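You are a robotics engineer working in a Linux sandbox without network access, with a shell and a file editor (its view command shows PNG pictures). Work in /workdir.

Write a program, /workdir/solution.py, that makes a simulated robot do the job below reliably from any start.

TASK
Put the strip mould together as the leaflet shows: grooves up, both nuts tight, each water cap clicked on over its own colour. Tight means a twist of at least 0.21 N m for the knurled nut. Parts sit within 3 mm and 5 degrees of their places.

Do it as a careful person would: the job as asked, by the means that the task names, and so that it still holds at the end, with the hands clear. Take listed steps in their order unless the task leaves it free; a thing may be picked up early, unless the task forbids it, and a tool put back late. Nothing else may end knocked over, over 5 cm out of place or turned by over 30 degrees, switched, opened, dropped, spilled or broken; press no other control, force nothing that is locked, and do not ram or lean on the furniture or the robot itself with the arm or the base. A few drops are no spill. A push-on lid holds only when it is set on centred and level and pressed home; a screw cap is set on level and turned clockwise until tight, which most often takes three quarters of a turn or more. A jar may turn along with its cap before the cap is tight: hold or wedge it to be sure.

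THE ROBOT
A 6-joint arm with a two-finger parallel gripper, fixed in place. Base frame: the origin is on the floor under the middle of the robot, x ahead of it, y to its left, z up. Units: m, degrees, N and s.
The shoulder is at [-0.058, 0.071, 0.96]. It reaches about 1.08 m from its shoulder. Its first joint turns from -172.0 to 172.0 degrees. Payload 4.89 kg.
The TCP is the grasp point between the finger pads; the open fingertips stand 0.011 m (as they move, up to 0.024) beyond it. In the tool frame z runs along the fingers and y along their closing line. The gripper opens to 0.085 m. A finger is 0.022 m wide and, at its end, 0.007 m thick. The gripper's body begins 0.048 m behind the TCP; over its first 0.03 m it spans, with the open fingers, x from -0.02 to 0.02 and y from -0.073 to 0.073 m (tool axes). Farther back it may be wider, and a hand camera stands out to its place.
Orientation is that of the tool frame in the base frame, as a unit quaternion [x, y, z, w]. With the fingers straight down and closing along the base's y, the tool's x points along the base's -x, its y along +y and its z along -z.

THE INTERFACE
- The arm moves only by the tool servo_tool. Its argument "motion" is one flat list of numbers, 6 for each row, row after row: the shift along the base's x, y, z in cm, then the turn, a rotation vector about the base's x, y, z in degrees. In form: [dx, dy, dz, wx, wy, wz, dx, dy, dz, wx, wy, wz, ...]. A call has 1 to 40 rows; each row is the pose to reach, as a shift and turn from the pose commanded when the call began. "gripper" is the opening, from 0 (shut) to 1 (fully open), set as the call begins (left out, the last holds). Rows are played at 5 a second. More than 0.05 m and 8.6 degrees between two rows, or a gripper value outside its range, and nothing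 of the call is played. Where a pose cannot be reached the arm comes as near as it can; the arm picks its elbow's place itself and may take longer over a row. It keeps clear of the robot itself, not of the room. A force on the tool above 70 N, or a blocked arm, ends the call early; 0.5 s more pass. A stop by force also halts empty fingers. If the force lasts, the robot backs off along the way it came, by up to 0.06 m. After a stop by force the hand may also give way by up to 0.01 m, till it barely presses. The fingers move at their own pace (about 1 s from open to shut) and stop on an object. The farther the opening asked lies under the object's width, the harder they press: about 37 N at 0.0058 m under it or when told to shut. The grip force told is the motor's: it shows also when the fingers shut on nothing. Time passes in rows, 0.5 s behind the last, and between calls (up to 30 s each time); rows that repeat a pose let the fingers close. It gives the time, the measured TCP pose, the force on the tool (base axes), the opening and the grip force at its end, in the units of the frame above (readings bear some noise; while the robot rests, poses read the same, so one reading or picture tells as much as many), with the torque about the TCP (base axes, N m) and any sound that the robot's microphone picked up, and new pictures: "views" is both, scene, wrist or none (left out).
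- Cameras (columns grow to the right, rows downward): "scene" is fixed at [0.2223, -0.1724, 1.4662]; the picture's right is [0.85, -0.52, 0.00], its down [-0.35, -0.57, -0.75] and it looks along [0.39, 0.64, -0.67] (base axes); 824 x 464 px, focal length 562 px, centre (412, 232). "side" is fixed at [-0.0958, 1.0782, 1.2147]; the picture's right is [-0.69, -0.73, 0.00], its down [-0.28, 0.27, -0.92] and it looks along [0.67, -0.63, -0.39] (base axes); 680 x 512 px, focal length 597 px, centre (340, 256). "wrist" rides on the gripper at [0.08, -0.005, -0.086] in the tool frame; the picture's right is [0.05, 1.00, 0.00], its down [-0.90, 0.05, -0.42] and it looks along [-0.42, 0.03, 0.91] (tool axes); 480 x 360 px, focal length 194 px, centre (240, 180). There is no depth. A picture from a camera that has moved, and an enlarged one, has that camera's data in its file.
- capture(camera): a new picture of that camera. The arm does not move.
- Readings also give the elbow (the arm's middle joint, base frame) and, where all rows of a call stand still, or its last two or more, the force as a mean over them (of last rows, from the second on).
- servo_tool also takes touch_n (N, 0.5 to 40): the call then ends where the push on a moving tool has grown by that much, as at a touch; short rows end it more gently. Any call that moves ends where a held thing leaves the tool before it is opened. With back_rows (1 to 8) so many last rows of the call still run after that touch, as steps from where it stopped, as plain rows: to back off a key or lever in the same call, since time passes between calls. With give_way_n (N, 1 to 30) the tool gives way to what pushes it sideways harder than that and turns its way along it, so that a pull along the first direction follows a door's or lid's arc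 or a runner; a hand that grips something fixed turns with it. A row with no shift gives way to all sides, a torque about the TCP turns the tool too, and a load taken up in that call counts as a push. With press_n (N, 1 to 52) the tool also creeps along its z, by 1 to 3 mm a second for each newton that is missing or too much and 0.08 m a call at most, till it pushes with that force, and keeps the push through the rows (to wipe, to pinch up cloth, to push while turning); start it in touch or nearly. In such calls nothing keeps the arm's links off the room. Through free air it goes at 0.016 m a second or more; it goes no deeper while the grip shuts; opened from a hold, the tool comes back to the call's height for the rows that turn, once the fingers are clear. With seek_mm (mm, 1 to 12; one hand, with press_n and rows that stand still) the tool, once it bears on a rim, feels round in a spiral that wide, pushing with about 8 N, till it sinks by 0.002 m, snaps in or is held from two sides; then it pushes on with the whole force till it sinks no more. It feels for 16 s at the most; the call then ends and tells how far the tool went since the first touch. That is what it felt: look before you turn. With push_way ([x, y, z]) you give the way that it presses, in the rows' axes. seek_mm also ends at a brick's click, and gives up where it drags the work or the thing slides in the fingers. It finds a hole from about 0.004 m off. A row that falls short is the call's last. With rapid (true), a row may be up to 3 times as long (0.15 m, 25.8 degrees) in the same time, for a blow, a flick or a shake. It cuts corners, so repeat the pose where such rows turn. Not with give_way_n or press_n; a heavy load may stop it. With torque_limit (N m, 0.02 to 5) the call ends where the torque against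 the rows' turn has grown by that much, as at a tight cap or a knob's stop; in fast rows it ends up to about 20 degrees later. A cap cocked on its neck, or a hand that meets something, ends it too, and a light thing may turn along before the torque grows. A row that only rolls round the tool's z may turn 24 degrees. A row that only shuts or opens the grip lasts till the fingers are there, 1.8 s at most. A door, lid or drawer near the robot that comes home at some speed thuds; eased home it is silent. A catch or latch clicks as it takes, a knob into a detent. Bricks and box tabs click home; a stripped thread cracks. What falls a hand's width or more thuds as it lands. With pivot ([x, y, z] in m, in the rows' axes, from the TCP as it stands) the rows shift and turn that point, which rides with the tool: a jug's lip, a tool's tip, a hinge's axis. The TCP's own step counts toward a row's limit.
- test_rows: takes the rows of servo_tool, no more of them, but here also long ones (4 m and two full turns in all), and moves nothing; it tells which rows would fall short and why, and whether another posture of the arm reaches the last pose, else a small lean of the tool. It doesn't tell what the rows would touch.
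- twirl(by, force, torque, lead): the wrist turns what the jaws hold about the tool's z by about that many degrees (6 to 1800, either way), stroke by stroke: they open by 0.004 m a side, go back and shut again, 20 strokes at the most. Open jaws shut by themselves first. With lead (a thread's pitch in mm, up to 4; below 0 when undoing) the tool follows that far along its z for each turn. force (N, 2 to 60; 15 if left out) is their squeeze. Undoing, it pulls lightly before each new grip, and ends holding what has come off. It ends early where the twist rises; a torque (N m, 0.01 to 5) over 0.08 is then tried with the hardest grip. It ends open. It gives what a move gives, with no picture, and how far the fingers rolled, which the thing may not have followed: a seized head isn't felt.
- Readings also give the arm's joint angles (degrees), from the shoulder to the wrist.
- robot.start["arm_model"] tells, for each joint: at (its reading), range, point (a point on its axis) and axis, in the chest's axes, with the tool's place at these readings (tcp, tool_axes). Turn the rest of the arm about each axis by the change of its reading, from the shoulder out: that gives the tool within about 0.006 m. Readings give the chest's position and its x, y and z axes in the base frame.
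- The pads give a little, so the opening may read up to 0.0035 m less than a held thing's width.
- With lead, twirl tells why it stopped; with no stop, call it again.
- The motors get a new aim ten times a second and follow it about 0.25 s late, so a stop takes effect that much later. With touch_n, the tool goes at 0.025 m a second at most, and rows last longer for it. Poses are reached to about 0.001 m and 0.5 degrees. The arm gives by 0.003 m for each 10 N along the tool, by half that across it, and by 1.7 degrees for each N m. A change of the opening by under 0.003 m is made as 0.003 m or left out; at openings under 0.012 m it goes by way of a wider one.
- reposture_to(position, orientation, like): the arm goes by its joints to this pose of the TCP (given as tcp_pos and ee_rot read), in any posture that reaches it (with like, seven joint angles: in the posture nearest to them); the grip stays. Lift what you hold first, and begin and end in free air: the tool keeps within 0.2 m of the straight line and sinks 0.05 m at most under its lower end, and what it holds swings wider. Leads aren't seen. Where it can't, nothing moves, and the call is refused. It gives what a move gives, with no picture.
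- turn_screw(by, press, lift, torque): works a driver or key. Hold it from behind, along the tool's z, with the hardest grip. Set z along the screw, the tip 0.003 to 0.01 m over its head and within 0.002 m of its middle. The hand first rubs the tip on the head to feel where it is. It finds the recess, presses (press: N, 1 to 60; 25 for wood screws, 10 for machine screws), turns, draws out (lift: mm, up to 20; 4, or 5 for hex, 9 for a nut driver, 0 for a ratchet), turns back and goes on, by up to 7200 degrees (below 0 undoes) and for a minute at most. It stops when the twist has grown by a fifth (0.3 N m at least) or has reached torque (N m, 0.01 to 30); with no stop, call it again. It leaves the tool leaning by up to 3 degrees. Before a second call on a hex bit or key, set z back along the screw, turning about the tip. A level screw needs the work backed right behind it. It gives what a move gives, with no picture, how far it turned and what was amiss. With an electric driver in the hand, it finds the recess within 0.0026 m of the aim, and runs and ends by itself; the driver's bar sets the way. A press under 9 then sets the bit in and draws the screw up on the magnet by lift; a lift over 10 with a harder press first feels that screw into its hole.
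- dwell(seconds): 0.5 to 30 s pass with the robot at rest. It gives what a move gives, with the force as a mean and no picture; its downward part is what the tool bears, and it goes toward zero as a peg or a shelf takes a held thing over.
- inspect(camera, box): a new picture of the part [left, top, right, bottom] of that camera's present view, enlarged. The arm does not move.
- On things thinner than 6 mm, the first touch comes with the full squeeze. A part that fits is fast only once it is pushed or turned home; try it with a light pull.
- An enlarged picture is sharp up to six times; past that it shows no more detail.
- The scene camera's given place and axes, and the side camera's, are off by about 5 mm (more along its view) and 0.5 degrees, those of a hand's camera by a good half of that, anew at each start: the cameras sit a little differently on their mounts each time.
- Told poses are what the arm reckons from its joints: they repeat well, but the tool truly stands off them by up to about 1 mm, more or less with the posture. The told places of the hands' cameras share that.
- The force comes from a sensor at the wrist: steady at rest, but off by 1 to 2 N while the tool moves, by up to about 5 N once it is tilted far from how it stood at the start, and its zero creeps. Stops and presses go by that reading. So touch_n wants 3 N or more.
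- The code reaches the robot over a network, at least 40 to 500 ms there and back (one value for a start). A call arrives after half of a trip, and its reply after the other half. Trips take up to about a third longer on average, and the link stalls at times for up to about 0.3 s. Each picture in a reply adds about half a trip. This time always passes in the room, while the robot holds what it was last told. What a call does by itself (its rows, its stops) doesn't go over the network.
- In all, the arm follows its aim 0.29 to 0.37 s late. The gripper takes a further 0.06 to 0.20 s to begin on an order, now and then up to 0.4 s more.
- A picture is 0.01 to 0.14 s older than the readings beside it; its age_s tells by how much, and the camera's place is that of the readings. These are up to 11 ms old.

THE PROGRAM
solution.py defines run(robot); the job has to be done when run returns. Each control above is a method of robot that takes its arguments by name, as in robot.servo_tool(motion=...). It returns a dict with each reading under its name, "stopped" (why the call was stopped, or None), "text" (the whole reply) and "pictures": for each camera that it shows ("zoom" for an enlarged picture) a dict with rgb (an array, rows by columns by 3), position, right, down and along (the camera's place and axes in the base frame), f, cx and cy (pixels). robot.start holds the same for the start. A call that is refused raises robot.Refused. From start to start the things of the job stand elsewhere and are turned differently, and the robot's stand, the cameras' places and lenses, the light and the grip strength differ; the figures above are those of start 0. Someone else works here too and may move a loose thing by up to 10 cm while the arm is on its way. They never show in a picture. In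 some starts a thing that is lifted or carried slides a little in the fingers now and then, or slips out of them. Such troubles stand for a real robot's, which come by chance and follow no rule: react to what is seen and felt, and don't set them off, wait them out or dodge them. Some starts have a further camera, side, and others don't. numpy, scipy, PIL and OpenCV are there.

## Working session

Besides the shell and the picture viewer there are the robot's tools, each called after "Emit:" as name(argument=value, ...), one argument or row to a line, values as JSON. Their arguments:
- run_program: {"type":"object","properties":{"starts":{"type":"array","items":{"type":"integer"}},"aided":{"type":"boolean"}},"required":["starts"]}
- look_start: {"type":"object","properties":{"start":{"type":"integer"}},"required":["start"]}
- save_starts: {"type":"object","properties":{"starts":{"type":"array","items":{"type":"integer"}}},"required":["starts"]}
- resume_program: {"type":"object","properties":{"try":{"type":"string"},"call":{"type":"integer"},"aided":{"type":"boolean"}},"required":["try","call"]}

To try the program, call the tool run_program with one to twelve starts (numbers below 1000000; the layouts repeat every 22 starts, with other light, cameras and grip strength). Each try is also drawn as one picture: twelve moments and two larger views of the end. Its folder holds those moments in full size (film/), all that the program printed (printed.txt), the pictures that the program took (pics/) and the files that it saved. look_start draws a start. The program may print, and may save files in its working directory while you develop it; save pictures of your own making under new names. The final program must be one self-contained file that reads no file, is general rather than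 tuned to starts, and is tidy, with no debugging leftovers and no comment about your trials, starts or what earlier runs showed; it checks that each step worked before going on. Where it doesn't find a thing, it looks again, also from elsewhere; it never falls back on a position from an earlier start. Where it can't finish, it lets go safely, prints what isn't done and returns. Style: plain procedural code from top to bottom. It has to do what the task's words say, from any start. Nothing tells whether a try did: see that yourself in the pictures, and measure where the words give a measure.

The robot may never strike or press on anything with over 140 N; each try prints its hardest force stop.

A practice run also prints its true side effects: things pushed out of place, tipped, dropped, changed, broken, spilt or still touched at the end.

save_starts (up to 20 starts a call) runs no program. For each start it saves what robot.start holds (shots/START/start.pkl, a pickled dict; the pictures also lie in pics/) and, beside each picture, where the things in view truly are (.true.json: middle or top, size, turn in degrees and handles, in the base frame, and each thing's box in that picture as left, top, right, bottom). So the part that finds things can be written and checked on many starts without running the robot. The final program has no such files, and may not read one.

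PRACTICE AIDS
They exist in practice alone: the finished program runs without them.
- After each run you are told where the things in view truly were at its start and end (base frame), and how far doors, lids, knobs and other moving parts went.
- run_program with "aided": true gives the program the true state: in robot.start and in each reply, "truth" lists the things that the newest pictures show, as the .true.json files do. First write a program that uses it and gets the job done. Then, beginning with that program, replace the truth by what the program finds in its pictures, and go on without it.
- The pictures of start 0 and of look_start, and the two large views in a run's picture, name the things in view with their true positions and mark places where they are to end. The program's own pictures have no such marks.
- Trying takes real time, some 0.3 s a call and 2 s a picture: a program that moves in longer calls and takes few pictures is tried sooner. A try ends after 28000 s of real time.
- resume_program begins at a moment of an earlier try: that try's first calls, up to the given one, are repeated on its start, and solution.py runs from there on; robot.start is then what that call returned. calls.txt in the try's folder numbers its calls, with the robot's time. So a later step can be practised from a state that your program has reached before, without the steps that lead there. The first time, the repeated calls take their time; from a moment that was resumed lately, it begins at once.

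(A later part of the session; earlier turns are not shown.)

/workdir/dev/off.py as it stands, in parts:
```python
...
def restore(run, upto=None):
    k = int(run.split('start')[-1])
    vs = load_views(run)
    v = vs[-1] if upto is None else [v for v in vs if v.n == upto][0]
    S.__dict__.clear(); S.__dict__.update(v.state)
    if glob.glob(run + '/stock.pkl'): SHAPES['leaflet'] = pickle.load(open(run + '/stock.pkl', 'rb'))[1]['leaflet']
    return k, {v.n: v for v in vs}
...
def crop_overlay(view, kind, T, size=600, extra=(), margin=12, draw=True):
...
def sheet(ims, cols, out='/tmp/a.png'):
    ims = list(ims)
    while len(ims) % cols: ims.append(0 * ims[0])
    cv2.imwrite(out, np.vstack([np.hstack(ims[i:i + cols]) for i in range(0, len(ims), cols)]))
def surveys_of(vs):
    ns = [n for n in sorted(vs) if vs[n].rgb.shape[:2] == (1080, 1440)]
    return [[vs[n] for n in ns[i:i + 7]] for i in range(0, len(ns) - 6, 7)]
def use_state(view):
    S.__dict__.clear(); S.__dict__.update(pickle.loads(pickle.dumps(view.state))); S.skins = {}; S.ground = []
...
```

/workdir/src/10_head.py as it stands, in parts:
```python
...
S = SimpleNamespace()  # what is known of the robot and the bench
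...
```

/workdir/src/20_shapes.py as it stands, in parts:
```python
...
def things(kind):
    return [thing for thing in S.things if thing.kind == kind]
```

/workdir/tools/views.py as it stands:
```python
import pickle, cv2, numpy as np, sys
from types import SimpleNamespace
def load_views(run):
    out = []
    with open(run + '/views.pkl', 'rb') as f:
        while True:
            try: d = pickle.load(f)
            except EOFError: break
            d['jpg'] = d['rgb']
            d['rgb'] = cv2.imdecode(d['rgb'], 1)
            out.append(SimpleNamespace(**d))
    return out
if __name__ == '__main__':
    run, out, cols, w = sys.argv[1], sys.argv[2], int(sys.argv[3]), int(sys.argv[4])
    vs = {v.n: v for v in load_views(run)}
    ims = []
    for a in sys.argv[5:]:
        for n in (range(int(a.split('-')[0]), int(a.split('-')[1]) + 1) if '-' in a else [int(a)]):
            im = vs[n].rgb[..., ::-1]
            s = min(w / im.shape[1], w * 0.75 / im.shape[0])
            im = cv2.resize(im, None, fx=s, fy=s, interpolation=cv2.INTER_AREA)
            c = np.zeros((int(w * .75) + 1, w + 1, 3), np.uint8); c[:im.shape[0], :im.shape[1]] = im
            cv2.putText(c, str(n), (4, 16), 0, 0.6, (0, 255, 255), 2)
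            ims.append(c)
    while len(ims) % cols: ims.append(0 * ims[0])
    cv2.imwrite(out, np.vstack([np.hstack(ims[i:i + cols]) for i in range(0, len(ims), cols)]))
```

Emit:
run_program(
  starts=[66,68,69,71,72,73,74,75,77,79],
)

```text
start 66: the program ran to its end; ended at 1119 s after 579 calls; force stops 0; side effects: none; picture: runs/027_start66/film.png
truly, at the start (base frame, m): mould base middle [0.678, 0.551, 0.764], turned -81.0 degrees; guide pillar middle [0.709, 0.32, 0.768], turned 48.0 degrees; cavity insert middle [0.514, 0.697, 0.747], turned 13.0 degrees; end stop middle [0.499, 0.816, 0.747], turned 135.0 degrees; guide bush middle [0.818, 0.283, 0.746], turned 88.0 degrees; guide pillar middle [0.754, 0.32, 0.768], turned -172.0 degrees; cavity insert middle [0.61, 0.792, 0.747], turned 1.0 degrees; end stop middle [0.636, 0.24, 0.747], turned -35.0 degrees; guide bush middle [0.5, 0.221, 0.746], turned 93.0 degrees; runner block middle [0.601, 0.153, 0.747], turned -165.0 degrees; top plate middle [0.557, 0.523, 0.742], turned -79.0 degrees; sprue bush middle [0.508, 0.152, 0.747], turned -14.0 degrees; locating ring middle [0.513, 0.325, 0.74], turned -64.0 degrees; knurled nut middle [0.509, 0.426, 0.743], turned 128.0 degrees; knurled nut middle [0.686, 0.839, 0.743], turned -16.0 degrees; blue water cap middle [0.457, 0.515, 0.745], turned -88.0 degrees
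truly, at the end (base frame, m): mould base middle [0.678, 0.552, 0.764], turned -81.0 degrees; guide pillar middle [0.712, 0.425, 0.772], turned 57.0 degrees; cavity insert middle [0.711, 0.557, 0.755], turned 99.0 degrees; end stop middle [0.709, 0.446, 0.755], turned 99.0 degrees; guide bush middle [0.712, 0.425, 0.777], turned 103.0 degrees; guide pillar middle [0.673, 0.682, 0.772], turned -148.0 degrees; cavity insert middle [0.674, 0.551, 0.755], turned 99.0 degrees; end stop middle [0.676, 0.662, 0.755], turned 99.0 degrees; guide bush middle [0.673, 0.682, 0.777], turned 123.0 degrees; runner block middle [0.693, 0.554, 0.755], turned -81.0 degrees; top plate middle [0.693, 0.554, 0.772], turned -81.0 degrees; sprue bush middle [0.692, 0.554, 0.778], turned 17.0 degrees; locating ring middle [0.692, 0.554, 0.782], turned -49.0 degrees; knurled nut middle [0.683, 0.615, 0.785], turned 2.0 degrees; knurled nut middle [0.702, 0.492, 0.785], turned 164.0 degrees; blue water cap middle [0.621, 0.654, 0.763], turned -103.0 degrees
The mould is put together.

start 68: the program ran to its end; ended at 1244 s after 647 calls; force stops 0; side effects: none; picture: runs/027_start68/film.png
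truly, at the start (base frame, m): mould base middle [0.732, 0.304, 0.767], turned -101.0 degrees; guide pillar middle [0.712, 0.058, 0.771], turned 38.0 degrees; cavity insert middle [0.878, 0.678, 0.749], turned -3.0 degrees; end stop middle [0.557, 0.58, 0.749], turned 122.0 degrees; guide bush middle [0.545, 0.509, 0.748], turned -50.0 degrees; guide pillar middle [0.758, 0.056, 0.771], turned 174.0 degrees; cavity insert middle [0.736, 0.593, 0.749], turned 174.0 degrees; end stop middle [0.657, -0.017, 0.749], turned 150.0 degrees; guide bush middle [0.618, -0.078, 0.748], turned 150.0 degrees; runner block middle [0.532, 0.229, 0.749], turned -147.0 degrees; top plate middle [0.614, 0.32, 0.744], turned -94.0 degrees; sprue bush middle [0.577, 0.065, 0.749], turned 114.0 degrees; locating ring middle [0.83, -0.012, 0.742], turned -88.0 degrees; knurled nut middle [0.573, 0.142, 0.745], turned -176.0 degrees; knurled nut middle [0.912, -0.021, 0.745], turned -170.0 degrees; blue water cap middle [0.688, -0.05, 0.747], turned -27.0 degrees
truly, at the end (base frame, m): mould base middle [0.732, 0.304, 0.767], turned -101.0 degrees; guide pillar middle [0.721, 0.171, 0.775], turned 45.0 degrees; cavity insert middle [0.728, 0.305, 0.757], turned 79.0 degrees; end stop middle [0.725, 0.192, 0.757], turned 79.0 degrees; guide bush middle [0.773, 0.432, 0.779], turned -64.0 degrees; guide pillar middle [0.773, 0.431, 0.775], turned -165.0 degrees; cavity insert middle [0.767, 0.298, 0.757], turned -101.0 degrees; end stop middle [0.769, 0.41, 0.757], turned -101.0 degrees; guide bush middle [0.721, 0.171, 0.779], turned 180.0 degrees; runner block middle [0.748, 0.301, 0.757], turned -101.0 degrees; top plate middle [0.747, 0.301, 0.774], turned -101.0 degrees; sprue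 bush middle [0.747, 0.301, 0.78], turned 143.0 degrees; locating ring middle [0.747, 0.301, 0.785], turned -57.0 degrees; knurled nut middle [0.735, 0.239, 0.788], turned 60.0 degrees; knurled nut middle [0.76, 0.363, 0.788], turned 87.0 degrees; blue water cap middle [0.68, 0.257, 0.766], turned -12.0 degrees
Setback: the cavity insert is not where it was
The mould is put together.

start 69: the program ran to its end; ended at 1004 s after 542 calls; force stops 0; side effects: none; picture: runs/027_start69/film.png
truly, at the start (base frame, m): mould base middle [0.672, 0.312, 0.772], turned -93.0 degrees; guide pillar middle [0.627, 0.086, 0.775], turned -98.0 degrees; cavity insert middle [0.599, 0.562, 0.754], turned 30.0 degrees; end stop middle [0.615, 0.678, 0.754], turned -171.0 degrees; guide bush middle [0.532, -0.014, 0.753], turned 14.0 degrees; guide pillar middle [0.672, 0.08, 0.775], turned -98.0 degrees; cavity insert middle [0.465, 0.474, 0.754], turned -90.0 degrees; end stop middle [0.74, 0.738, 0.754], turned 26.0 degrees; guide bush middle [0.742, 0.033, 0.753], turned 108.0 degrees; runner block middle [0.502, 0.717, 0.754], turned 104.0 degrees; top plate middle [0.516, 0.322, 0.749], turned -92.0 degrees; sprue bush middle [0.582, -0.043, 0.754], turned -99.0 degrees; locating ring middle [0.517, 0.087, 0.748], turned -162.0 degrees; knurled nut middle [0.472, -0.009, 0.751], turned 166.0 degrees; knurled nut middle [0.501, -0.074, 0.751], turned -90.0 degrees; blue water cap middle [0.566, 0.179, 0.752], turned 6.0 degrees
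truly, at the end (base frame, m): mould base middle [0.673, 0.312, 0.772], turned -93.0 degrees; guide pillar middle [0.681, 0.182, 0.779], turned -93.0 degrees; cavity insert middle [0.706, 0.31, 0.762], turned 87.0 degrees; end stop middle [0.693, 0.42, 0.762], turned -93.0 degrees; guide bush middle [0.694, 0.44, 0.784], turned 59.0 degrees; guide pillar middle [0.694, 0.44, 0.779], turned -63.0 degrees; cavity insert middle [0.668, 0.312, 0.762], turned -93.0 degrees; end stop middle [0.682, 0.203, 0.762], turned 87.0 degrees; guide bush middle [0.681, 0.182, 0.784], turned 108.0 degrees; runner block middle [0.688, 0.311, 0.762], turned 87.0 degrees; top plate middle [0.688, 0.311, 0.779], turned -93.0 degrees; sprue bush middle [0.688, 0.311, 0.785], turned -68.0 degrees; locating ring middle [0.688, 0.311, 0.789], turned -147.0 degrees; knurled nut middle [0.691, 0.373, 0.792], turned 41.0 degrees; knurled nut middle [0.684, 0.249, 0.792], turned 150.0 degrees; blue water cap middle [0.629, 0.259, 0.77], turned 6.0 degrees
The mould is put together.

start 71: the program ran to its end; ended at 1131 s after 588 calls; force stops 0; side effects: none; picture: runs/027_start71/film.png
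truly, at the start (base frame, m): mould base middle [0.707, 0.505, 0.777], turned -99.0 degrees; guide pillar middle [0.771, 0.207, 0.781], turned 58.0 degrees; cavity insert middle [0.505, 0.72, 0.759], turned 99.0 degrees; end stop middle [0.759, 0.739, 0.759], turned 97.0 degrees; guide bush middle [0.94, 0.232, 0.758], turned -168.0 degrees; guide pillar middle [0.816, 0.215, 0.781], turned -32.0 degrees; cavity insert middle [0.715, 0.826, 0.759], turned -175.0 degrees; end stop middle [0.676, 0.722, 0.759], turned 126.0 degrees; guide bush middle [0.513, 0.582, 0.758], turned -162.0 degrees; runner block middle [0.607, 0.739, 0.759], turned 91.0 degrees; top plate middle [0.59, 0.542, 0.754], turned 82.0 degrees; sprue bush middle [0.567, 0.244, 0.759], turned 69.0 degrees; locating ring middle [0.548, 0.34, 0.753], turned -134.0 degrees; knurled nut middle [0.838, 0.117, 0.756], turned 116.0 degrees; knurled nut middle [0.618, 0.161, 0.756], turned 116.0 degrees; blue water cap middle [0.571, 0.134, 0.758], turned -50.0 degrees
truly, at the end (base frame, m): mould base middle [0.707, 0.505, 0.777], turned -99.0 degrees; guide pillar middle [0.702, 0.374, 0.785], turned 69.0 degrees; cavity insert middle [0.741, 0.5, 0.767], turned 81.0 degrees; end stop middle [0.705, 0.395, 0.767], turned 81.0 degrees; guide bush middle [0.701, 0.374, 0.79], turned -152.0 degrees; guide pillar middle [0.743, 0.632, 0.785], turned -6.0 degrees; cavity insert middle [0.703, 0.506, 0.767], turned -99.0 degrees; end stop middle [0.74, 0.611, 0.767], turned 81.0 degrees; guide bush middle [0.743, 0.632, 0.79], turned -162.0 degrees; runner block middle [0.722, 0.503, 0.767], turned 81.0 degrees; top plate middle [0.722, 0.503, 0.784], turned 81.0 degrees; sprue bush middle [0.722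, 0.503, 0.791], turned 98.0 degrees; locating ring middle [0.722, 0.503, 0.795], turned -119.0 degrees; knurled nut middle [0.712, 0.441, 0.798], turned 4.0 degrees; knurled nut middle [0.732, 0.565, 0.798], turned 11.0 degrees; blue water cap middle [0.658, 0.457, 0.776], turned -50.0 degrees
The mould is put together.

start 72: the program ran to its end; ended at 1233 s after 732 calls; force stops 0; side effects: none; picture: runs/027_start72/film.png
truly, at the start (base frame, m): mould base middle [0.67, 0.381, 0.774], turned -84.0 degrees; guide pillar middle [0.681, 0.182, 0.778], turned 117.0 degrees; cavity insert middle [0.558, 0.58, 0.758], turned -11.0 degrees; end stop middle [0.7, 0.7, 0.758], turned 112.0 degrees; guide bush middle [0.752, 0.722, 0.757], turned 5.0 degrees; guide pillar middle [0.723, 0.19, 0.778], turned -59.0 degrees; cavity insert middle [0.711, 0.647, 0.758], turned 13.0 degrees; end stop middle [0.555, 0.025, 0.758], turned -148.0 degrees; guide bush middle [0.855, 0.152, 0.757], turned -45.0 degrees; runner block middle [0.726, 0.112, 0.758], turned -64.0 degrees; top plate middle [0.53, 0.38, 0.753], turned 100.0 degrees; sprue bush middle [0.762, 0.054, 0.758], turned 131.0 degrees; locating ring middle [0.925, 0.091, 0.751], turned 63.0 degrees; knurled nut middle [0.572, 0.139, 0.754], turned 166.0 degrees; knurled nut middle [0.768, 0.774, 0.754], turned 132.0 degrees; blue water cap middle [0.505, 0.211, 0.756], turned -126.0 degrees
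truly, at the end (base frame, m): mould base middle [0.671, 0.381, 0.774], turned -84.0 degrees; guide pillar middle [0.699, 0.259, 0.782], turned 114.0 degrees; cavity insert middle [0.703, 0.385, 0.765], turned 96.0 degrees; end stop middle [0.696, 0.279, 0.765], turned 96.0 degrees; guide bush middle [0.699, 0.259, 0.786], turned -25.0 degrees; guide pillar middle [0.671, 0.507, 0.782], turned -33.0 degrees; cavity insert middle [0.667, 0.381, 0.765], turned 96.0 degrees; end stop middle [0.674, 0.487, 0.765], turned -83.0 degrees; guide bush middle [0.671, 0.507, 0.786], turned 59.0 degrees; runner block middle [0.685, 0.383, 0.765], turned 96.0 degrees; top plate middle [0.685, 0.383, 0.781], turned 96.0 degrees; sprue bush middle [0.685, 0.383, 0.787], turned -144.0 degrees; locating ring middle [0.685, 0.383, 0.792], turned 0.0 degrees; knurled nut middle [0.678, 0.442, 0.794], turned 38.0 degrees; knurled nut middle [0.691, 0.324, 0.794], turned -33.0 degrees; blue water cap middle [0.62, 0.482, 0.773], turned -111.0 degrees
Setback: the fingers did not shut on the knurled nut
Setback: the locating ring has left its place
The mould is put together.

start 73: the program ran to its end; ended at 1121 s after 710 calls; force stops 0; side effects: none; picture: runs/027_start73/film.png
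truly, at the start (base frame, m): mould base middle [0.686, 0.443, 0.761], turned -93.0 degrees; guide pillar middle [0.686, 0.235, 0.765], turned -95.0 degrees; cavity insert middle [0.54, 0.728, 0.743], turned -65.0 degrees; end stop middle [0.459, 0.517, 0.743], turned -81.0 degrees; guide bush middle [0.631, 0.028, 0.742], turned 164.0 degrees; guide pillar middle [0.731, 0.23, 0.765], turned -95.0 degrees; cavity insert middle [0.741, 0.715, 0.743], turned 5.0 degrees; end stop middle [0.7, 0.797, 0.743], turned 148.0 degrees; guide bush middle [0.826, 0.167, 0.742], turned 96.0 degrees; runner block middle [0.471, 0.618, 0.743], turned -95.0 degrees; top plate middle [0.547, 0.454, 0.738], turned -92.0 degrees; sprue bush middle [0.819, 0.076, 0.743], turned -110.0 degrees; locating ring middle [0.894, 0.113, 0.737], turned 43.0 degrees; knurled nut middle [0.875, 0.176, 0.74], turned -5.0 degrees; knurled nut middle [0.688, 0.113, 0.74], turned -126.0 degrees; blue water cap middle [0.603, 0.069, 0.741], turned 4.0 degrees
truly, at the end (base frame, m): mould base middle [0.686, 0.443, 0.761], turned -93.0 degrees; guide pillar middle [0.708, 0.575, 0.769], turned -75.0 degrees; cavity insert middle [0.721, 0.442, 0.751], turned -93.0 degrees; end stop middle [0.707, 0.554, 0.751], turned -93.0 degrees; guide bush middle [0.708, 0.575, 0.774], turned -151.0 degrees; guide pillar middle [0.695, 0.31, 0.769], turned -93.0 degrees; cavity insert middle [0.682, 0.443, 0.751], turned 87.0 degrees; end stop middle [0.696, 0.331, 0.751], turned -93.0 degrees; guide bush middle [0.695, 0.31, 0.774], turned 6.0 degrees; runner block middle [0.702, 0.442, 0.751], turned -93.0 degrees; top plate middle [0.702, 0.442, 0.769], turned -93.0 degrees; sprue bush middle [0.701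, 0.443, 0.775], turned -81.0 degrees; locating ring middle [0.701, 0.443, 0.779], turned 73.0 degrees; knurled nut middle [0.698, 0.379, 0.782], turned -93.0 degrees; knurled nut middle [0.705, 0.506, 0.782], turned 134.0 degrees; blue water cap middle [0.641, 0.389, 0.76], turned 20.0 degrees
Setback: the arm was stopped on its way
The mould is put together.

start 74: the program ran to its end; ended at 1181 s after 852 calls; force stops 0; side effects: none; picture: runs/027_start74/film.png
truly, at the start (base frame, m): mould base middle [0.625, 0.464, 0.778], turned -88.0 degrees; guide pillar middle [0.646, 0.269, 0.782], turned -86.0 degrees; cavity insert middle [0.536, 0.705, 0.76], turned -14.0 degrees; end stop middle [0.414, 0.583, 0.76], turned -30.0 degrees; guide bush middle [0.48, 0.293, 0.759], turned -15.0 degrees; guide pillar middle [0.691, 0.272, 0.782], turned -86.0 degrees; cavity insert middle [0.502, 0.854, 0.76], turned -19.0 degrees; end stop middle [0.781, 0.76, 0.76], turned 60.0 degrees; guide bush middle [0.503, 0.144, 0.759], turned 43.0 degrees; runner block middle [0.442, 0.422, 0.76], turned -82.0 degrees; top plate middle [0.504, 0.498, 0.755], turned -82.0 degrees; sprue bush middle [0.768, 0.227, 0.76], turned -136.0 degrees; locating ring middle [0.63, 0.105, 0.754], turned -55.0 degrees; knurled nut middle [0.743, 0.157, 0.757], turned 68.0 degrees; knurled nut middle [0.507, 0.203, 0.757], turned -74.0 degrees; blue water cap middle [0.716, 0.459, 0.759], turned 155.0 degrees
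truly, at the end (base frame, m): mould base middle [0.625, 0.464, 0.778], turned -88.0 degrees; guide pillar middle [0.644, 0.333, 0.786], turned -88.0 degrees; cavity insert middle [0.659, 0.465, 0.768], turned 92.0 degrees; end stop middle [0.636, 0.574, 0.768], turned 92.0 degrees; guide bush middle [0.644, 0.333, 0.791], turned -16.0 degrees; guide pillar middle [0.636, 0.595, 0.786], turned -58.0 degrees; cavity insert middle [0.62, 0.464, 0.768], turned 92.0 degrees; guide bush middle [0.636, 0.595, 0.791], turned 74.0 degrees; runner block middle [0.64, 0.464, 0.768], turned -88.0 degrees; top plate middle [0.64, 0.464, 0.786], turned -88.0 degrees; sprue bush middle [0.64, 0.464, 0.792], turned 163.0 degrees; locating ring middle [0.64, 0.464, 0.796], turned -25.0 degrees; knurled nut middle [0.638, 0.527, 0.799], turned -45.0 degrees; knurled nut middle [0.642, 0.402, 0.799], turned 168.0 degrees; blue water cap middle [0.585, 0.407, 0.777], turned 172.0 degrees; red water cap middle [0.587, 0.351, 0.777], turned 174.0 degrees
Setback: the arm was stopped on its way
Setback: the runner block cannot be gripped
Setback: the runner block cannot be gripped
Setback: the cavity insert is not where it was
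The mould is put together.

start 75: the program ran to its end; ended at 1072 s after 523 calls; force stops 0; side effects: none; picture: runs/027_start75/film.png
truly, at the start (base frame, m): mould base middle [0.652, 0.333, 0.77], turned -99.0 degrees; guide pillar middle [0.646, 0.108, 0.774], turned -91.0 degrees; cavity insert middle [0.628, 0.546, 0.752], turned 0.0 degrees; end stop middle [0.539, 0.601, 0.752], turned 60.0 degrees; guide bush middle [0.639, 0.009, 0.751], turned 96.0 degrees; guide pillar middle [0.692, 0.107, 0.774], turned -91.0 degrees; cavity insert middle [0.758, 0.672, 0.752], turned 52.0 degrees; end stop middle [0.571, 0.704, 0.752], turned -165.0 degrees; guide bush middle [0.442, 0.118, 0.751], turned -100.0 degrees; runner block middle [0.642, 0.635, 0.752], turned -126.0 degrees; top plate middle [0.53, 0.371, 0.747], turned -93.0 degrees; sprue bush middle [0.807, 0.03, 0.752], turned -45.0 degrees; locating ring middle [0.725, 0.014, 0.745], turned 78.0 degrees; knurled nut middle [0.463, 0.067, 0.748], turned 8.0 degrees; knurled nut middle [0.536, 0.073, 0.748], turned -1.0 degrees; blue water cap middle [0.547, 0.119, 0.75], turned -98.0 degrees
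truly, at the end (base frame, m): mould base middle [0.652, 0.333, 0.77], turned -99.0 degrees; guide pillar middle [0.646, 0.2, 0.778], turned -85.0 degrees; cavity insert middle [0.686, 0.327, 0.76], turned 81.0 degrees; end stop middle [0.686, 0.439, 0.76], turned 81.0 degrees; guide bush middle [0.689, 0.46, 0.782], turned 126.0 degrees; guide pillar middle [0.689, 0.46, 0.778], turned -69.0 degrees; cavity insert middle [0.649, 0.333, 0.76], turned 81.0 degrees; end stop middle [0.649, 0.221, 0.76], turned -99.0 degrees; guide bush middle [0.646, 0.2, 0.782], turned -85.0 degrees; runner block middle [0.667, 0.33, 0.76], turned -99.0 degrees; top plate middle [0.667, 0.33, 0.777], turned -100.0 degrees; sprue bush middle [0.667, 0.33, 0.783], turned -15.0 degrees; locating ring middle [0.666, 0.33, 0.788], turned 108.0 degrees; knurled nut middle [0.678, 0.392, 0.791], turned 38.0 degrees; knurled nut middle [0.657, 0.268, 0.791], turned 27.0 degrees; blue water cap middle [0.63, 0.449, 0.769], turned -98.0 degrees
The mould is put together.

start 77: the program ran to its end; ended at 1514 s after 812 calls; force stops 0; side effects: none; picture: runs/027_start77/film.png
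truly, at the start (base frame, m): mould base middle [0.724, 0.336, 0.767], turned -89.0 degrees; guide pillar middle [0.698, 0.134, 0.771], turned -89.0 degrees; cavity insert middle [0.566, 0.752, 0.749], turned 180.0 degrees; end stop middle [0.616, 0.679, 0.749], turned -90.0 degrees; guide bush middle [0.582, 0.048, 0.748], turned -67.0 degrees; guide pillar middle [0.745, 0.136, 0.771], turned -89.0 degrees; cavity insert middle [0.681, 0.59, 0.749], turned 3.0 degrees; end stop middle [0.546, 0.297, 0.749], turned -177.0 degrees; guide bush middle [0.749, -0.029, 0.748], turned -43.0 degrees; runner block middle [0.831, 0.65, 0.749], turned 139.0 degrees; top plate middle [0.61, 0.395, 0.744], turned -85.0 degrees; sprue bush middle [0.57, 0.2, 0.749], turned 158.0 degrees; locating ring middle [0.642, 0.067, 0.743], turned -165.0 degrees; knurled nut middle [0.866, 0.049, 0.746], turned -160.0 degrees; knurled nut middle [0.533, 0.127, 0.746], turned 159.0 degrees; blue water cap middle [0.523, 0.365, 0.747], turned 12.0 degrees
truly, at the end (base frame, m): mould base middle [0.725, 0.336, 0.767], turned -89.0 degrees; guide pillar middle [0.743, 0.203, 0.775], turned -89.0 degrees; cavity insert middle [0.72, 0.336, 0.757], turned -89.0 degrees; end stop middle [0.742, 0.224, 0.757], turned -89.0 degrees; guide bush middle [0.743, 0.202, 0.78], turned -52.0 degrees; guide pillar middle [0.737, 0.47, 0.775], turned -59.0 degrees; cavity insert middle [0.76, 0.336, 0.757], turned 91.0 degrees; end stop middle [0.738, 0.449, 0.757], turned -89.0 degrees; guide bush middle [0.737, 0.47, 0.78], turned -13.0 degrees; runner block middle [0.74, 0.336, 0.757], turned -89.0 degrees; top plate middle [0.74, 0.337, 0.775], turned -89.0 degrees; sprue bush middle [0.74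, 0.336, 0.781], turned 173.0 degrees; locating ring middle [0.74, 0.336, 0.786], turned 166.0 degrees; knurled nut middle [0.741, 0.272, 0.789], turned 142.0 degrees; knurled nut middle [0.739, 0.4, 0.789], turned 96.0 degrees; blue water cap middle [0.68, 0.448, 0.766], turned -3.0 degrees
Setback: the arm was stopped on its way
Setback: the arm was stopped on its way
Setback: the arm was stopped on its way
The mould is put together.

start 79: the program ran to its end; ended at 1224 s after 710 calls; force stops 0; side effects: none; picture: runs/027_start79/film.png
truly, at the start (base frame, m): mould base middle [0.561, -0.197, 0.766], turned -85.0 degrees; guide pillar middle [0.537, -0.414, 0.77], turned 15.0 degrees; cavity insert middle [0.504, 0.012, 0.749], turned -12.0 degrees; end stop middle [0.535, -0.474, 0.749], turned 103.0 degrees; guide bush middle [0.728, 0.082, 0.748], turned -180.0 degrees; guide pillar middle [0.578, -0.429, 0.77], turned 27.0 degrees; cavity insert middle [0.539, 0.176, 0.749], turned -178.0 degrees; end stop middle [0.631, -0.557, 0.749], turned 74.0 degrees; guide bush middle [0.327, -0.49, 0.748], turned 159.0 degrees; runner block middle [0.398, -0.456, 0.749], turned -52.0 degrees; top plate middle [0.434, -0.198, 0.744], turned -95.0 degrees; sprue bush middle [0.651, -0.442, 0.749], turned 114.0 degrees; locating ring middle [0.737, -0.526, 0.742], turned 70.0 degrees; knurled nut middle [0.625, 0.094, 0.745], turned -169.0 degrees; knurled nut middle [0.516, -0.567, 0.745], turned -175.0 degrees; blue water cap middle [0.413, -0.51, 0.747], turned -86.0 degrees
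truly, at the end (base frame, m): mould base middle [0.561, -0.197, 0.766], turned -85.0 degrees; guide pillar middle [0.586, -0.324, 0.774], turned 25.0 degrees; cavity insert middle [0.557, -0.198, 0.757], turned -85.0 degrees; end stop middle [0.567, -0.088, 0.757], turned 95.0 degrees; guide bush middle [0.586, -0.325, 0.778], turned 160.0 degrees; guide pillar middle [0.565, -0.068, 0.774], turned 52.0 degrees; cavity insert middle [0.595, -0.195, 0.757], turned 95.0 degrees; end stop middle [0.584, -0.304, 0.757], turned 95.0 degrees; guide bush middle [0.565, -0.067, 0.778], turned -160.0 degrees; runner block middle [0.575, -0.196, 0.757], turned -85.0 degrees; top plate middle [0.576, -0.196, 0.773], turned 95.0 degrees; sprue bush middle [0.575, -0.196, 0.779], turned 158.0 degrees; locating ring middle [0.575, -0.196, 0.784], turned 70.0 degrees; knurled nut middle [0.58, -0.257, 0.787], turned -112.0 degrees; knurled nut middle [0.571, -0.135, 0.787], turned -62.0 degrees; blue water cap middle [0.512, -0.092, 0.765], turned -26.0 degrees
Setback: the arm was stopped on its way
Setback: the arm was stopped on its way
The mould is put together.
```

```bash
cd /workdir; for k in 73 74 77 79 72; do echo "#### $k"; grep -B5 "TROUBLE" runs/027_start$k/dev.log | grep -v "  view" | sed 's/err \[[^]]*\]//' | cut -c1-260; grep -E "STOCK|AT SEAT" runs/027_start$k/dev.log; done
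```

```text
#### 73
   there end stop 0.56 [-0.52  0.34  0.    0.   -0.   -0.21]
   grip -0.014 [-1.09 -0.03 -0.1   0.    0.    0.  ]
      mv t=289 n=2 {} p [-340.8  -26.2   35.6]  F [ 0.2 -0.3 -2.1] T [0.06 0.05 0.01] w 14.3 g 45
   travel height 54.521 stops 1 1
      mv t=291 n=9 {} p [-236.6  -86.2   54.5]  F [ 1.2 -1.1 -0.4] T [0.04 0.04 0.01] w 0.0 g 33 stopped in row 8: the held thing left the tool; the commanded pose is now the measured one
TROUBLE the arm was stopped on its way
   STOCK lacking {} []
   STOCK lacking {} []
#### 74
   there runner block 0.776 [0.2  0.04 0.   0.   0.   0.14]
   grip -0.202 [ 0.14  0.02 -0.39  0.    0.    0.  ]
      mv t=95 n=2 {} p [  35.5 -198.4   45.8]  F [ 0.2 -0.1 -1. ] T [ 0.02  0.02 -0.01] w 13.9 g 21
   travel height 65.529 stops 1 1
      mv t=98 n=11 {} p [ 0.3 -0.1 64.8]  F [-0.2  0.6 -0.3] T [0.07 0.07 0.  ] w 0.0 g 17 stopped in row 10: the held thing left the tool; the commanded pose is now the measured one
TROUBLE the arm was stopped on its way
--
   faces runner block [22. 31.] [0.35, 0.28, 0.08, 0.22]
   faces runner block [-10.  32.] [0.34, 0.26, 0.21, 0.27]
   faces runner block [-42.  33.] [0.36, 0.3, 0.32, 0.22]
   STOCK lacking {} []
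===== runner block [0. 0.]
TROUBLE the runner block cannot be gripped
--
   faces runner block [22. 31.] [0.4, 0.22, 0.16, 0.24]
   faces runner block [-10.  32.] [0.4, 0.3, 0.41, 0.33]
   faces runner block [-42.  33.] [0.39, 0.2, 0.18, 0.24]
   STOCK lacking {} []
===== runner block [0. 0.]
TROUBLE the runner block cannot be gripped
--
   bring cavity insert awkward_grips False 16.0 [-0.  3.  0.  8.  0.  0.] 4 -102.15 [-393. -125.] [-313. -127.] [0. 0. 1.] [ 0. -0.  1.]
   travel height 111.139 stops 1 1
      mv t=355 n=17 {'gripper': 0.307} p [-391.5 -148.2   77.4]  F [-0.8  0.3  0. ] T [-0.02 -0.11 -0.04] w 26.1 g 0
   there cavity insert 0.024 [-8.59  8.26  0.    0.    0.   -2.99]
TROUBLE the cavity insert is not where it was
   STOCK lacking {} []
   STOCK lacking {} []
   STOCK lacking {} []
   STOCK lacking {} []
   STOCK lacking {} []
#### 77
   there top plate 0.499 [-0.13 -0.06  0.    0.   -0.   -0.13]
   grip 0.216 [ 0.12  0.04 -0.57  0.16  0.01 -0.09]
      mv t=438 n=2 {} p [ -61.2 -127.9   28.4]  F [-0.7 -0.2 -5.6] T [ 0.01 -0.1   0.01] w 57.7 g 34
   travel height 94.989 stops 1 1
      mv t=440 n=12 {} p [ -61.6 -127.5   94.7]  F [-0.6 -0.5 -0.2] T [ 0.08 -0.09  0.01] w 21.5 g 1 stopped in row 5: the held thing left the tool; the commanded pose is now the measured one
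TROUBLE the arm was stopped on its way
--
   there top plate 0.518 [-0.07 -0.17  0.   -0.    0.   -0.02]
   grip 0.216 [-0.06 -0.18  0.33  0.16  0.01  0.24]
      mv t=538 n=2 {} p [ -60.5 -127.3   27. ]  F [-0.7 -0.6 -5.6] T [ 0.07 -0.1   0.  ] w 57.7 g 34
   travel height 105.889 stops 1 2
      mv t=544 n=35 {} p [ -60.8 -127.3  105.7]  F [-0.  -0.4 -0.7] T [ 0.03 -0.03  0.01] w 43.2 g 1 stopped in row 5: the held thing left the tool; the commanded pose is now the measured one
TROUBLE the arm was stopped on its way
--
   there locating ring 0.485 [-0.05  0.3   0.    0.    0.    0.  ]
   grip 0.153 [-0.58  0.26 -0.27  0.    0.    0.  ]
      mv t=765 n=2 {} p [ 267.5 -102.8   31. ]  F [-0.5 -0.4 -1.6] T [ 0.03 -0.07  0.01] w 41.2 g 33
   travel height 85.876 stops 1 2
      mv t=767 n=19 {} p [188.  -96.8  86. ]  F [-0.1 -0.4 -0.3] T [ 0.03 -0.02 -0.01] w 0.0 g 1 stopped in row 7: the held thing left the tool; the commanded pose is now the measured one
TROUBLE the arm was stopped on its way
   STOCK lacking {} []
   STOCK lacking {} []
   STOCK lacking {} []
   STOCK lacking {} []
#### 79
   there end stop 0.72 [0.11 0.09 0.   0.   0.   0.12]
   grip 0.043 [-0.13  0.11 -0.38  0.    0.    0.  ]
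      mv t=248 n=2 {} p [364.1  26.5  43. ]  F [-0.1  0.9 -0.9] T [-0.12 -0.02 -0.02] w 43.6 g 23
   travel height 92.634 stops 2 2
      mv t=252 n=28 {} p [ 341.8 -117.2   92.6]  F [-0.7  0.5 -0.6] T [-0.09 -0.07 -0.03] w 14.0 g 1 stopped in row 9: the held thing left the tool; the commanded pose is now the measured one
TROUBLE the arm was stopped on its way
--
   there top plate 0.576 [ 0.23 -0.    0.    0.    0.   -0.02]
   grip 0.163 [-0.7   0.02  0.02  0.16 -0.01 -0.07]
      mv t=450 n=2 {} p [ -10.7 -141.3   28.5]  F [-0.9  0.2 -4.5] T [-0.03 -0.12 -0.02] w 55.6 g 23
   travel height 93.581 stops 1 1
      mv t=452 n=12 {} p [ -10.1 -140.8   93.7]  F [-0.7 -0.  -0.2] T [ 0.01 -0.1  -0.02] w 25.2 g 1 stopped in row 5: the held thing left the tool; the commanded pose is now the measured one
TROUBLE the arm was stopped on its way
   STOCK lacking {} []
   STOCK lacking {} []
   STOCK lacking {} []
#### 72
   there knurled nut 0.543 [-0.15 -0.47  0.    0.    0.    0.  ]
      mv t=494 n=10 {'touch_n': 6} p [ 230.  -139.1   27. ]  F [0.1 0.8 0.3] T [-0.09  0.03 -0.01] w 38.4 g 0
      mv t=495 n=1 {'gripper': 0.0} p [ 229.9 -139.1   26.9]  F [-0.   0.7  0.4] T [-0.08  0.01 -0.01] w 0.0 g 21
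      mv t=497 n=1 {'gripper': 0.141} p [ 229.9 -139.1   26.9]  F [-0.   0.7  0.4] T [-0.07  0.02 -0.01] w 12.0 g 0
TROUBLE the fingers did not shut on the knurled nut
--
   seated locating ring 0.14 [ 0.58  0.97 -0.03  0.    0.    0.  ]
   seated sprue bush 0.805 [0.63 0.62 0.06 0.   0.   0.  ]
   seated knurled nut 0.549 [ 0.12  0.06 -0.03  0.    0.    0.  ]
TROUBLE the locating ring has left its place
   STOCK lacking {} []
   STOCK lacking {} []
   STOCK lacking {} []
```

```bash
cd /workdir && python3 tools/stats.py 027 | cut -c1-220 | tail -50
```

```text
       027_start73 43 0.472 0.636 [-0.77  0.21  0.01 -0.22 -2.19 -0.04]
load end stop 21 kept min 0.62 |d|max [1.25 0.56] gain med/max 0.01 0.12
       027_start73 50 0.616 0.739 [ 0.3   0.2   1.23 -0.    0.09  0.  ]
load guide bush 20 kept min 0.38 |d|max [1.35 0.36] gain med/max 0.07 0.33
       027_start73 92 0.566 0.686 [ 0.03 -0.32  0.45 -0.    1.6   0.  ]
       027_start79 82 0.375 0.703 [ 0.62  0.22  2.63 -0.    3.64  0.  ]
load guide pillar 20 kept min 0.54 |d|max [1.02 0.81] gain med/max 0.00 0.04
       027_start69 47 0.702 0.542 [ 7.81  0.62 -3.83 -0.    4.47 -0.  ]
       027_start71 52 0.671 0.457 [ 5.7  -0.13  1.75 -0.   11.08  0.  ]
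       027_start73 71 0.538 0.488 [ 2.42  0.51  7.37  0.   10.47 -0.  ]
       027_start74 82 0.773 0.425 [ 6.45 -0.14 -2.28 -0.    3.92 -0.  ]
       027_start75 45 0.702 0.558 [ 4.83 -0.3   4.78  0.   12.07 -0.  ]
       027_start75 50 0.76 0.635 [ 2.64  0.18  6.37  0.   10.69  0.  ]
       027_start79 57 0.84 0.544 [ 4.59 -0.42  5.45  0.   11.7   0.  ]
load knurled nut 20 kept min 0.48 |d|max [0.51 0.57] gain med/max 0.11 0.14
       027_start66 86 0.527 0.656 [-0.47 -0.11  1.   -0.    0.64 -0.  ]
       027_start68 94 0.521 0.643 [-0.17  0.59  0.39  0.    1.82 -0.  ]
       027_start71 100 0.525 0.656 [ 0.6   0.24  0.13 -0.    2.35 -0.  ]
       027_start72 93 0.5 0.626 [-0.26  0.28  0.33  0.    1.72  0.  ]
       027_start73 107 0.527 0.666 [ 0.24  0.43  0.42 -0.    1.36 -0.  ]
       027_start79 102 0.501 0.626 [-0.38 -0.01  0.73 -0.    1.38 -0.  ]
load locating ring 11 kept min 0.54 |d|max [0.38 0.45] gain med/max 0.01 0.05
load red cap 40 kept min 0.17 |d|max [0.5  0.78] gain med/max 0.06 0.45
       027_start74 144 0.531 0.702 [ 0.74  0.32 -1.42  0.    0.36  0.  ]
       027_start77 150 0.174 0.62 [-0.07 -0.17 -2.49 -0.    0.82  0.  ]
load runner block 11 kept min 0.28 |d|max [0.9  0.63] gain med/max 0.00 0.44
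       027_start74 41 0.283 0.722 [ 7.14 -0.14 -9.96 -0.   -0.47  0.  ]
load sprue bush 10 kept min 0.64 |d|max [1.1  0.36] gain med/max 0.05 0.14
       027_start74 103 0.672 0.81 [ 0.24  0.06  1.1  -0.   -0.1   0.  ]
load top plate 20 kept min 0.50 |d|max [0.41 0.33] gain med/max 0.01 0.09
seated cavity insert 20 score min 0.51 |d|max [0.62 0.38 0.26]
seated end stop 20 score min 0.56 |d|max [0.72 0.59 0.24]
seated guide bush 80 score min 0.61 |d|max [1.13 1.03 0.  ]
seated guide pillar 20 score min 0.59 |d|max [0.34 0.46 0.  ]
seated knurled nut 70 score min 0.45 |d|max [0.91 0.77 0.  ]
seated locating ring 41 score min 0.14 |d|max [0.7 1.2 0. ]
seated red cap 80 score min 0.48 |d|max [1.01 0.95 0.  ]
seated runner block 10 score min 0.52 |d|max [0.45 0.37 0.78]
seated sprue bush 40 score min 0.71 |d|max [0.63 1.23 0.  ]
seated top plate 10 score min 0.60 |d|max [0.51 0.61 0.37]
there cavity insert 50 score min 0.02 |d|max [8.59 8.26 2.99]
there end stop 55 score min 0.55 |d|max [4.33 2.06 8.29]
there guide bush 44 score min 0.39 |d|max [0.53 0.66 0.  ]
there guide pillar 40 score min 0.46 |d|max [0.44 0.59 0.  ]
there knurled nut 49 score min 0.00 |d|max [2.21 2.29 0.  ]
there locating ring 24 score min 0.47 |d|max [0.76 0.38 0.  ]
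there red cap 82 score min 0.54 |d|max [0.74 1.03 0.  ]
there runner block 24 score min 0.34 |d|max [0.76 6.15 1.32]
there sprue bush 20 score min 0.64 |d|max [0.88 0.53 0.  ]
there top plate 26 score min 0.50 |d|max [0.93 0.7  0.14]
```

```bash
cd /workdir && sed -n '/TROUBLE the arm/,/===== cavity/p' runs/027_start74/dev.log | grep -E "runner|plan|grip |STOCK|TROUBLE|follow|touch" | cut -c1-170; cat > /tmp/v.py <<'E'
exec(open('/workdir/dev/off.py').read())
k, vs = restore('/workdir/runs/027_start74', 20)
S.skins = {}
sv = surveys_of(vs)
ims = []
for i in (1, 2, 3):
    nxt = vs[sv[i][-1].n + 1]
    use_state(nxt); T = things('runner block')[0].pose
    print((inv(S.base) @ T).round(2))
    for v in (sv[i][6], sv[i][2]):
        ims.append(crop_overlay(v, 'runner block', T, 500, margin=120))
sheet(ims, 3)
E
python3 /tmp/v.py
```

```text
TROUBLE the arm was stopped on its way
   follow base 0.647 [-0.    0.19  0.    0.    0.    0.01]
   faces runner block [ 20. -33.] [0.31, 0.17, 0.41, 0.37]
   faces runner block [-12. -32.] [0.5, 0.28, 0.36, 0.38]
   faces runner block [-44. -31.] [0.32, 0.21, 0.36, 0.35]
   faces runner block [21. -1.] [0.35, 0.27, 0.0, 0.0]
   faces runner block [-11.   0.] [0.46, 0.42, 0.32, 0.35]
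   faces runner block [-43.   1.] [0.36, 0.3, 0.0, 0.0]
   faces runner block [22. 31.] [0.35, 0.28, 0.08, 0.22]
   faces runner block [-10.  32.] [0.34, 0.26, 0.21, 0.27]
   faces runner block [-42.  33.] [0.36, 0.3, 0.32, 0.22]
   STOCK lacking {} []
===== runner block [0. 0.]
TROUBLE the runner block cannot be gripped
   follow base 0.578 [-0.19 -0.33  0.    0.    0.   -0.01]
   faces runner block [ 20. -33.] [0.36, 0.2, 0.29, 0.33]
   faces runner block [-12. -32.] [0.44, 0.21, 0.48, 0.35]
   faces runner block [-44. -31.] [0.44, 0.25, 0.36, 0.34]
   faces runner block [21. -1.] [0.38, 0.21, 0.64, 0.68]
   faces runner block [-11.   0.] [0.37, 0.31, 0.45, 0.47]
   faces runner block [-43.   1.] [0.38, 0.25, 0.77, 0.82]
   faces runner block [22. 31.] [0.4, 0.22, 0.16, 0.24]
   faces runner block [-10.  32.] [0.4, 0.3, 0.41, 0.33]
   faces runner block [-42.  33.] [0.39, 0.2, 0.18, 0.24]
   STOCK lacking {} []
===== runner block [0. 0.]
TROUBLE the runner block cannot be gripped
   follow base 0.696 [ 0.06  0.18  0.    0.    0.   -0.03]
   faces runner block [ 20. -33.] [0.31, 0.2, 0.41, 0.24]
   faces runner block [-12. -32.] [0.47, 0.32, 0.33, 0.22]
   faces runner block [-44. -31.] [0.34, 0.24, 0.31, 0.21]
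   faces runner block [21. -1.] [0.43, 0.23, 0.99, 0.99]
   faces runner block [-11.   0.] [0.46, 0.44, 0.57, 0.52]
   faces runner block [-43.   1.] [0.36, 0.22, 0.91, 0.98]
   faces runner block [22. 31.] [0.36, 0.25, 0.25, 0.15]
   faces runner block [-10.  32.] [0.4, 0.2, 0.27, 0.35]
   faces runner block [-42.  33.] [0.39, 0.22, 0.22, 0.35]
   STOCK lacking {} []
===== runner block [0. 0.]
   plan 12 4.145
   there runner block 0.364 [-0.76  6.15  0.    0.    0.    0.01]
      mv t=281 n=11 {'touch_n': 6} p [  1.9 -46.5  40.2] err [-0.31 -0.54  2.   -0.27 -0.07  0.01] F [-0.3 -3.9  4.7] T [ 0.06 -0.2  -0.11] w 46.4 g 1
   there runner block 0.344 [ 0.3   1.    0.    0.   -0.   -0.45]
   grip 0.237 [-0.58 -0.33  3.49  0.    0.    0.  ]
   load runner block 0.283 [-0.03 -0.63 -0.   -0.    0.02  0.  ] 0.722 [ 7.14 -0.14 -9.96 -0.   -0.47  0.  ]
      mv t=291 n=9 {'touch_n': 10} p [-0.6  3.7 44.8] err [-0.08  0.38  5.53 -0.17  0.05  0.03] F [-1.  -0.1  0.8] T [-0.   -0.1  -0.02] w 36.5 g 21 stopped in row 9: the
   LOWERED runner block (0, 0) [-0.08  0.38  3.53 -0.17  0.05  0.03] 3.533
      mv t=301 n=13 {'touch_n': 10} p [-0.3  0.2 54. ] err [-0.27  0.16  3.83  0.16 -0.   -0.11] F [ 1.2 -2.6  9. ] T [ 0.05 -0.02  0.01] w 0.0 g 11
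   PRESSED runner block 15.0 -0.173 False
   seated runner block 0.673 [-0.32  0.3   0.22 -0.   -0.    0.04]
[[ -1.     0.09   0.     2.26]
 [ -0.09  -1.     0.   -45.18]
 [  0.     0.     1.     0.  ]
 [  0.     0.     0.     1.  ]]
[[ -1.    -0.     0.   -45.77]
 [  0.    -1.     0.   -22.19]
 [  0.     0.     1.     0.  ]
 [  0.     0.     0.     1.  ]]
[[ -1.     0.09   0.     2.55]
 [ -0.09  -1.     0.   -47.42]
 [  0.     0.     1.     0.  ]
 [  0.     0.     0.     1.  ]]
```

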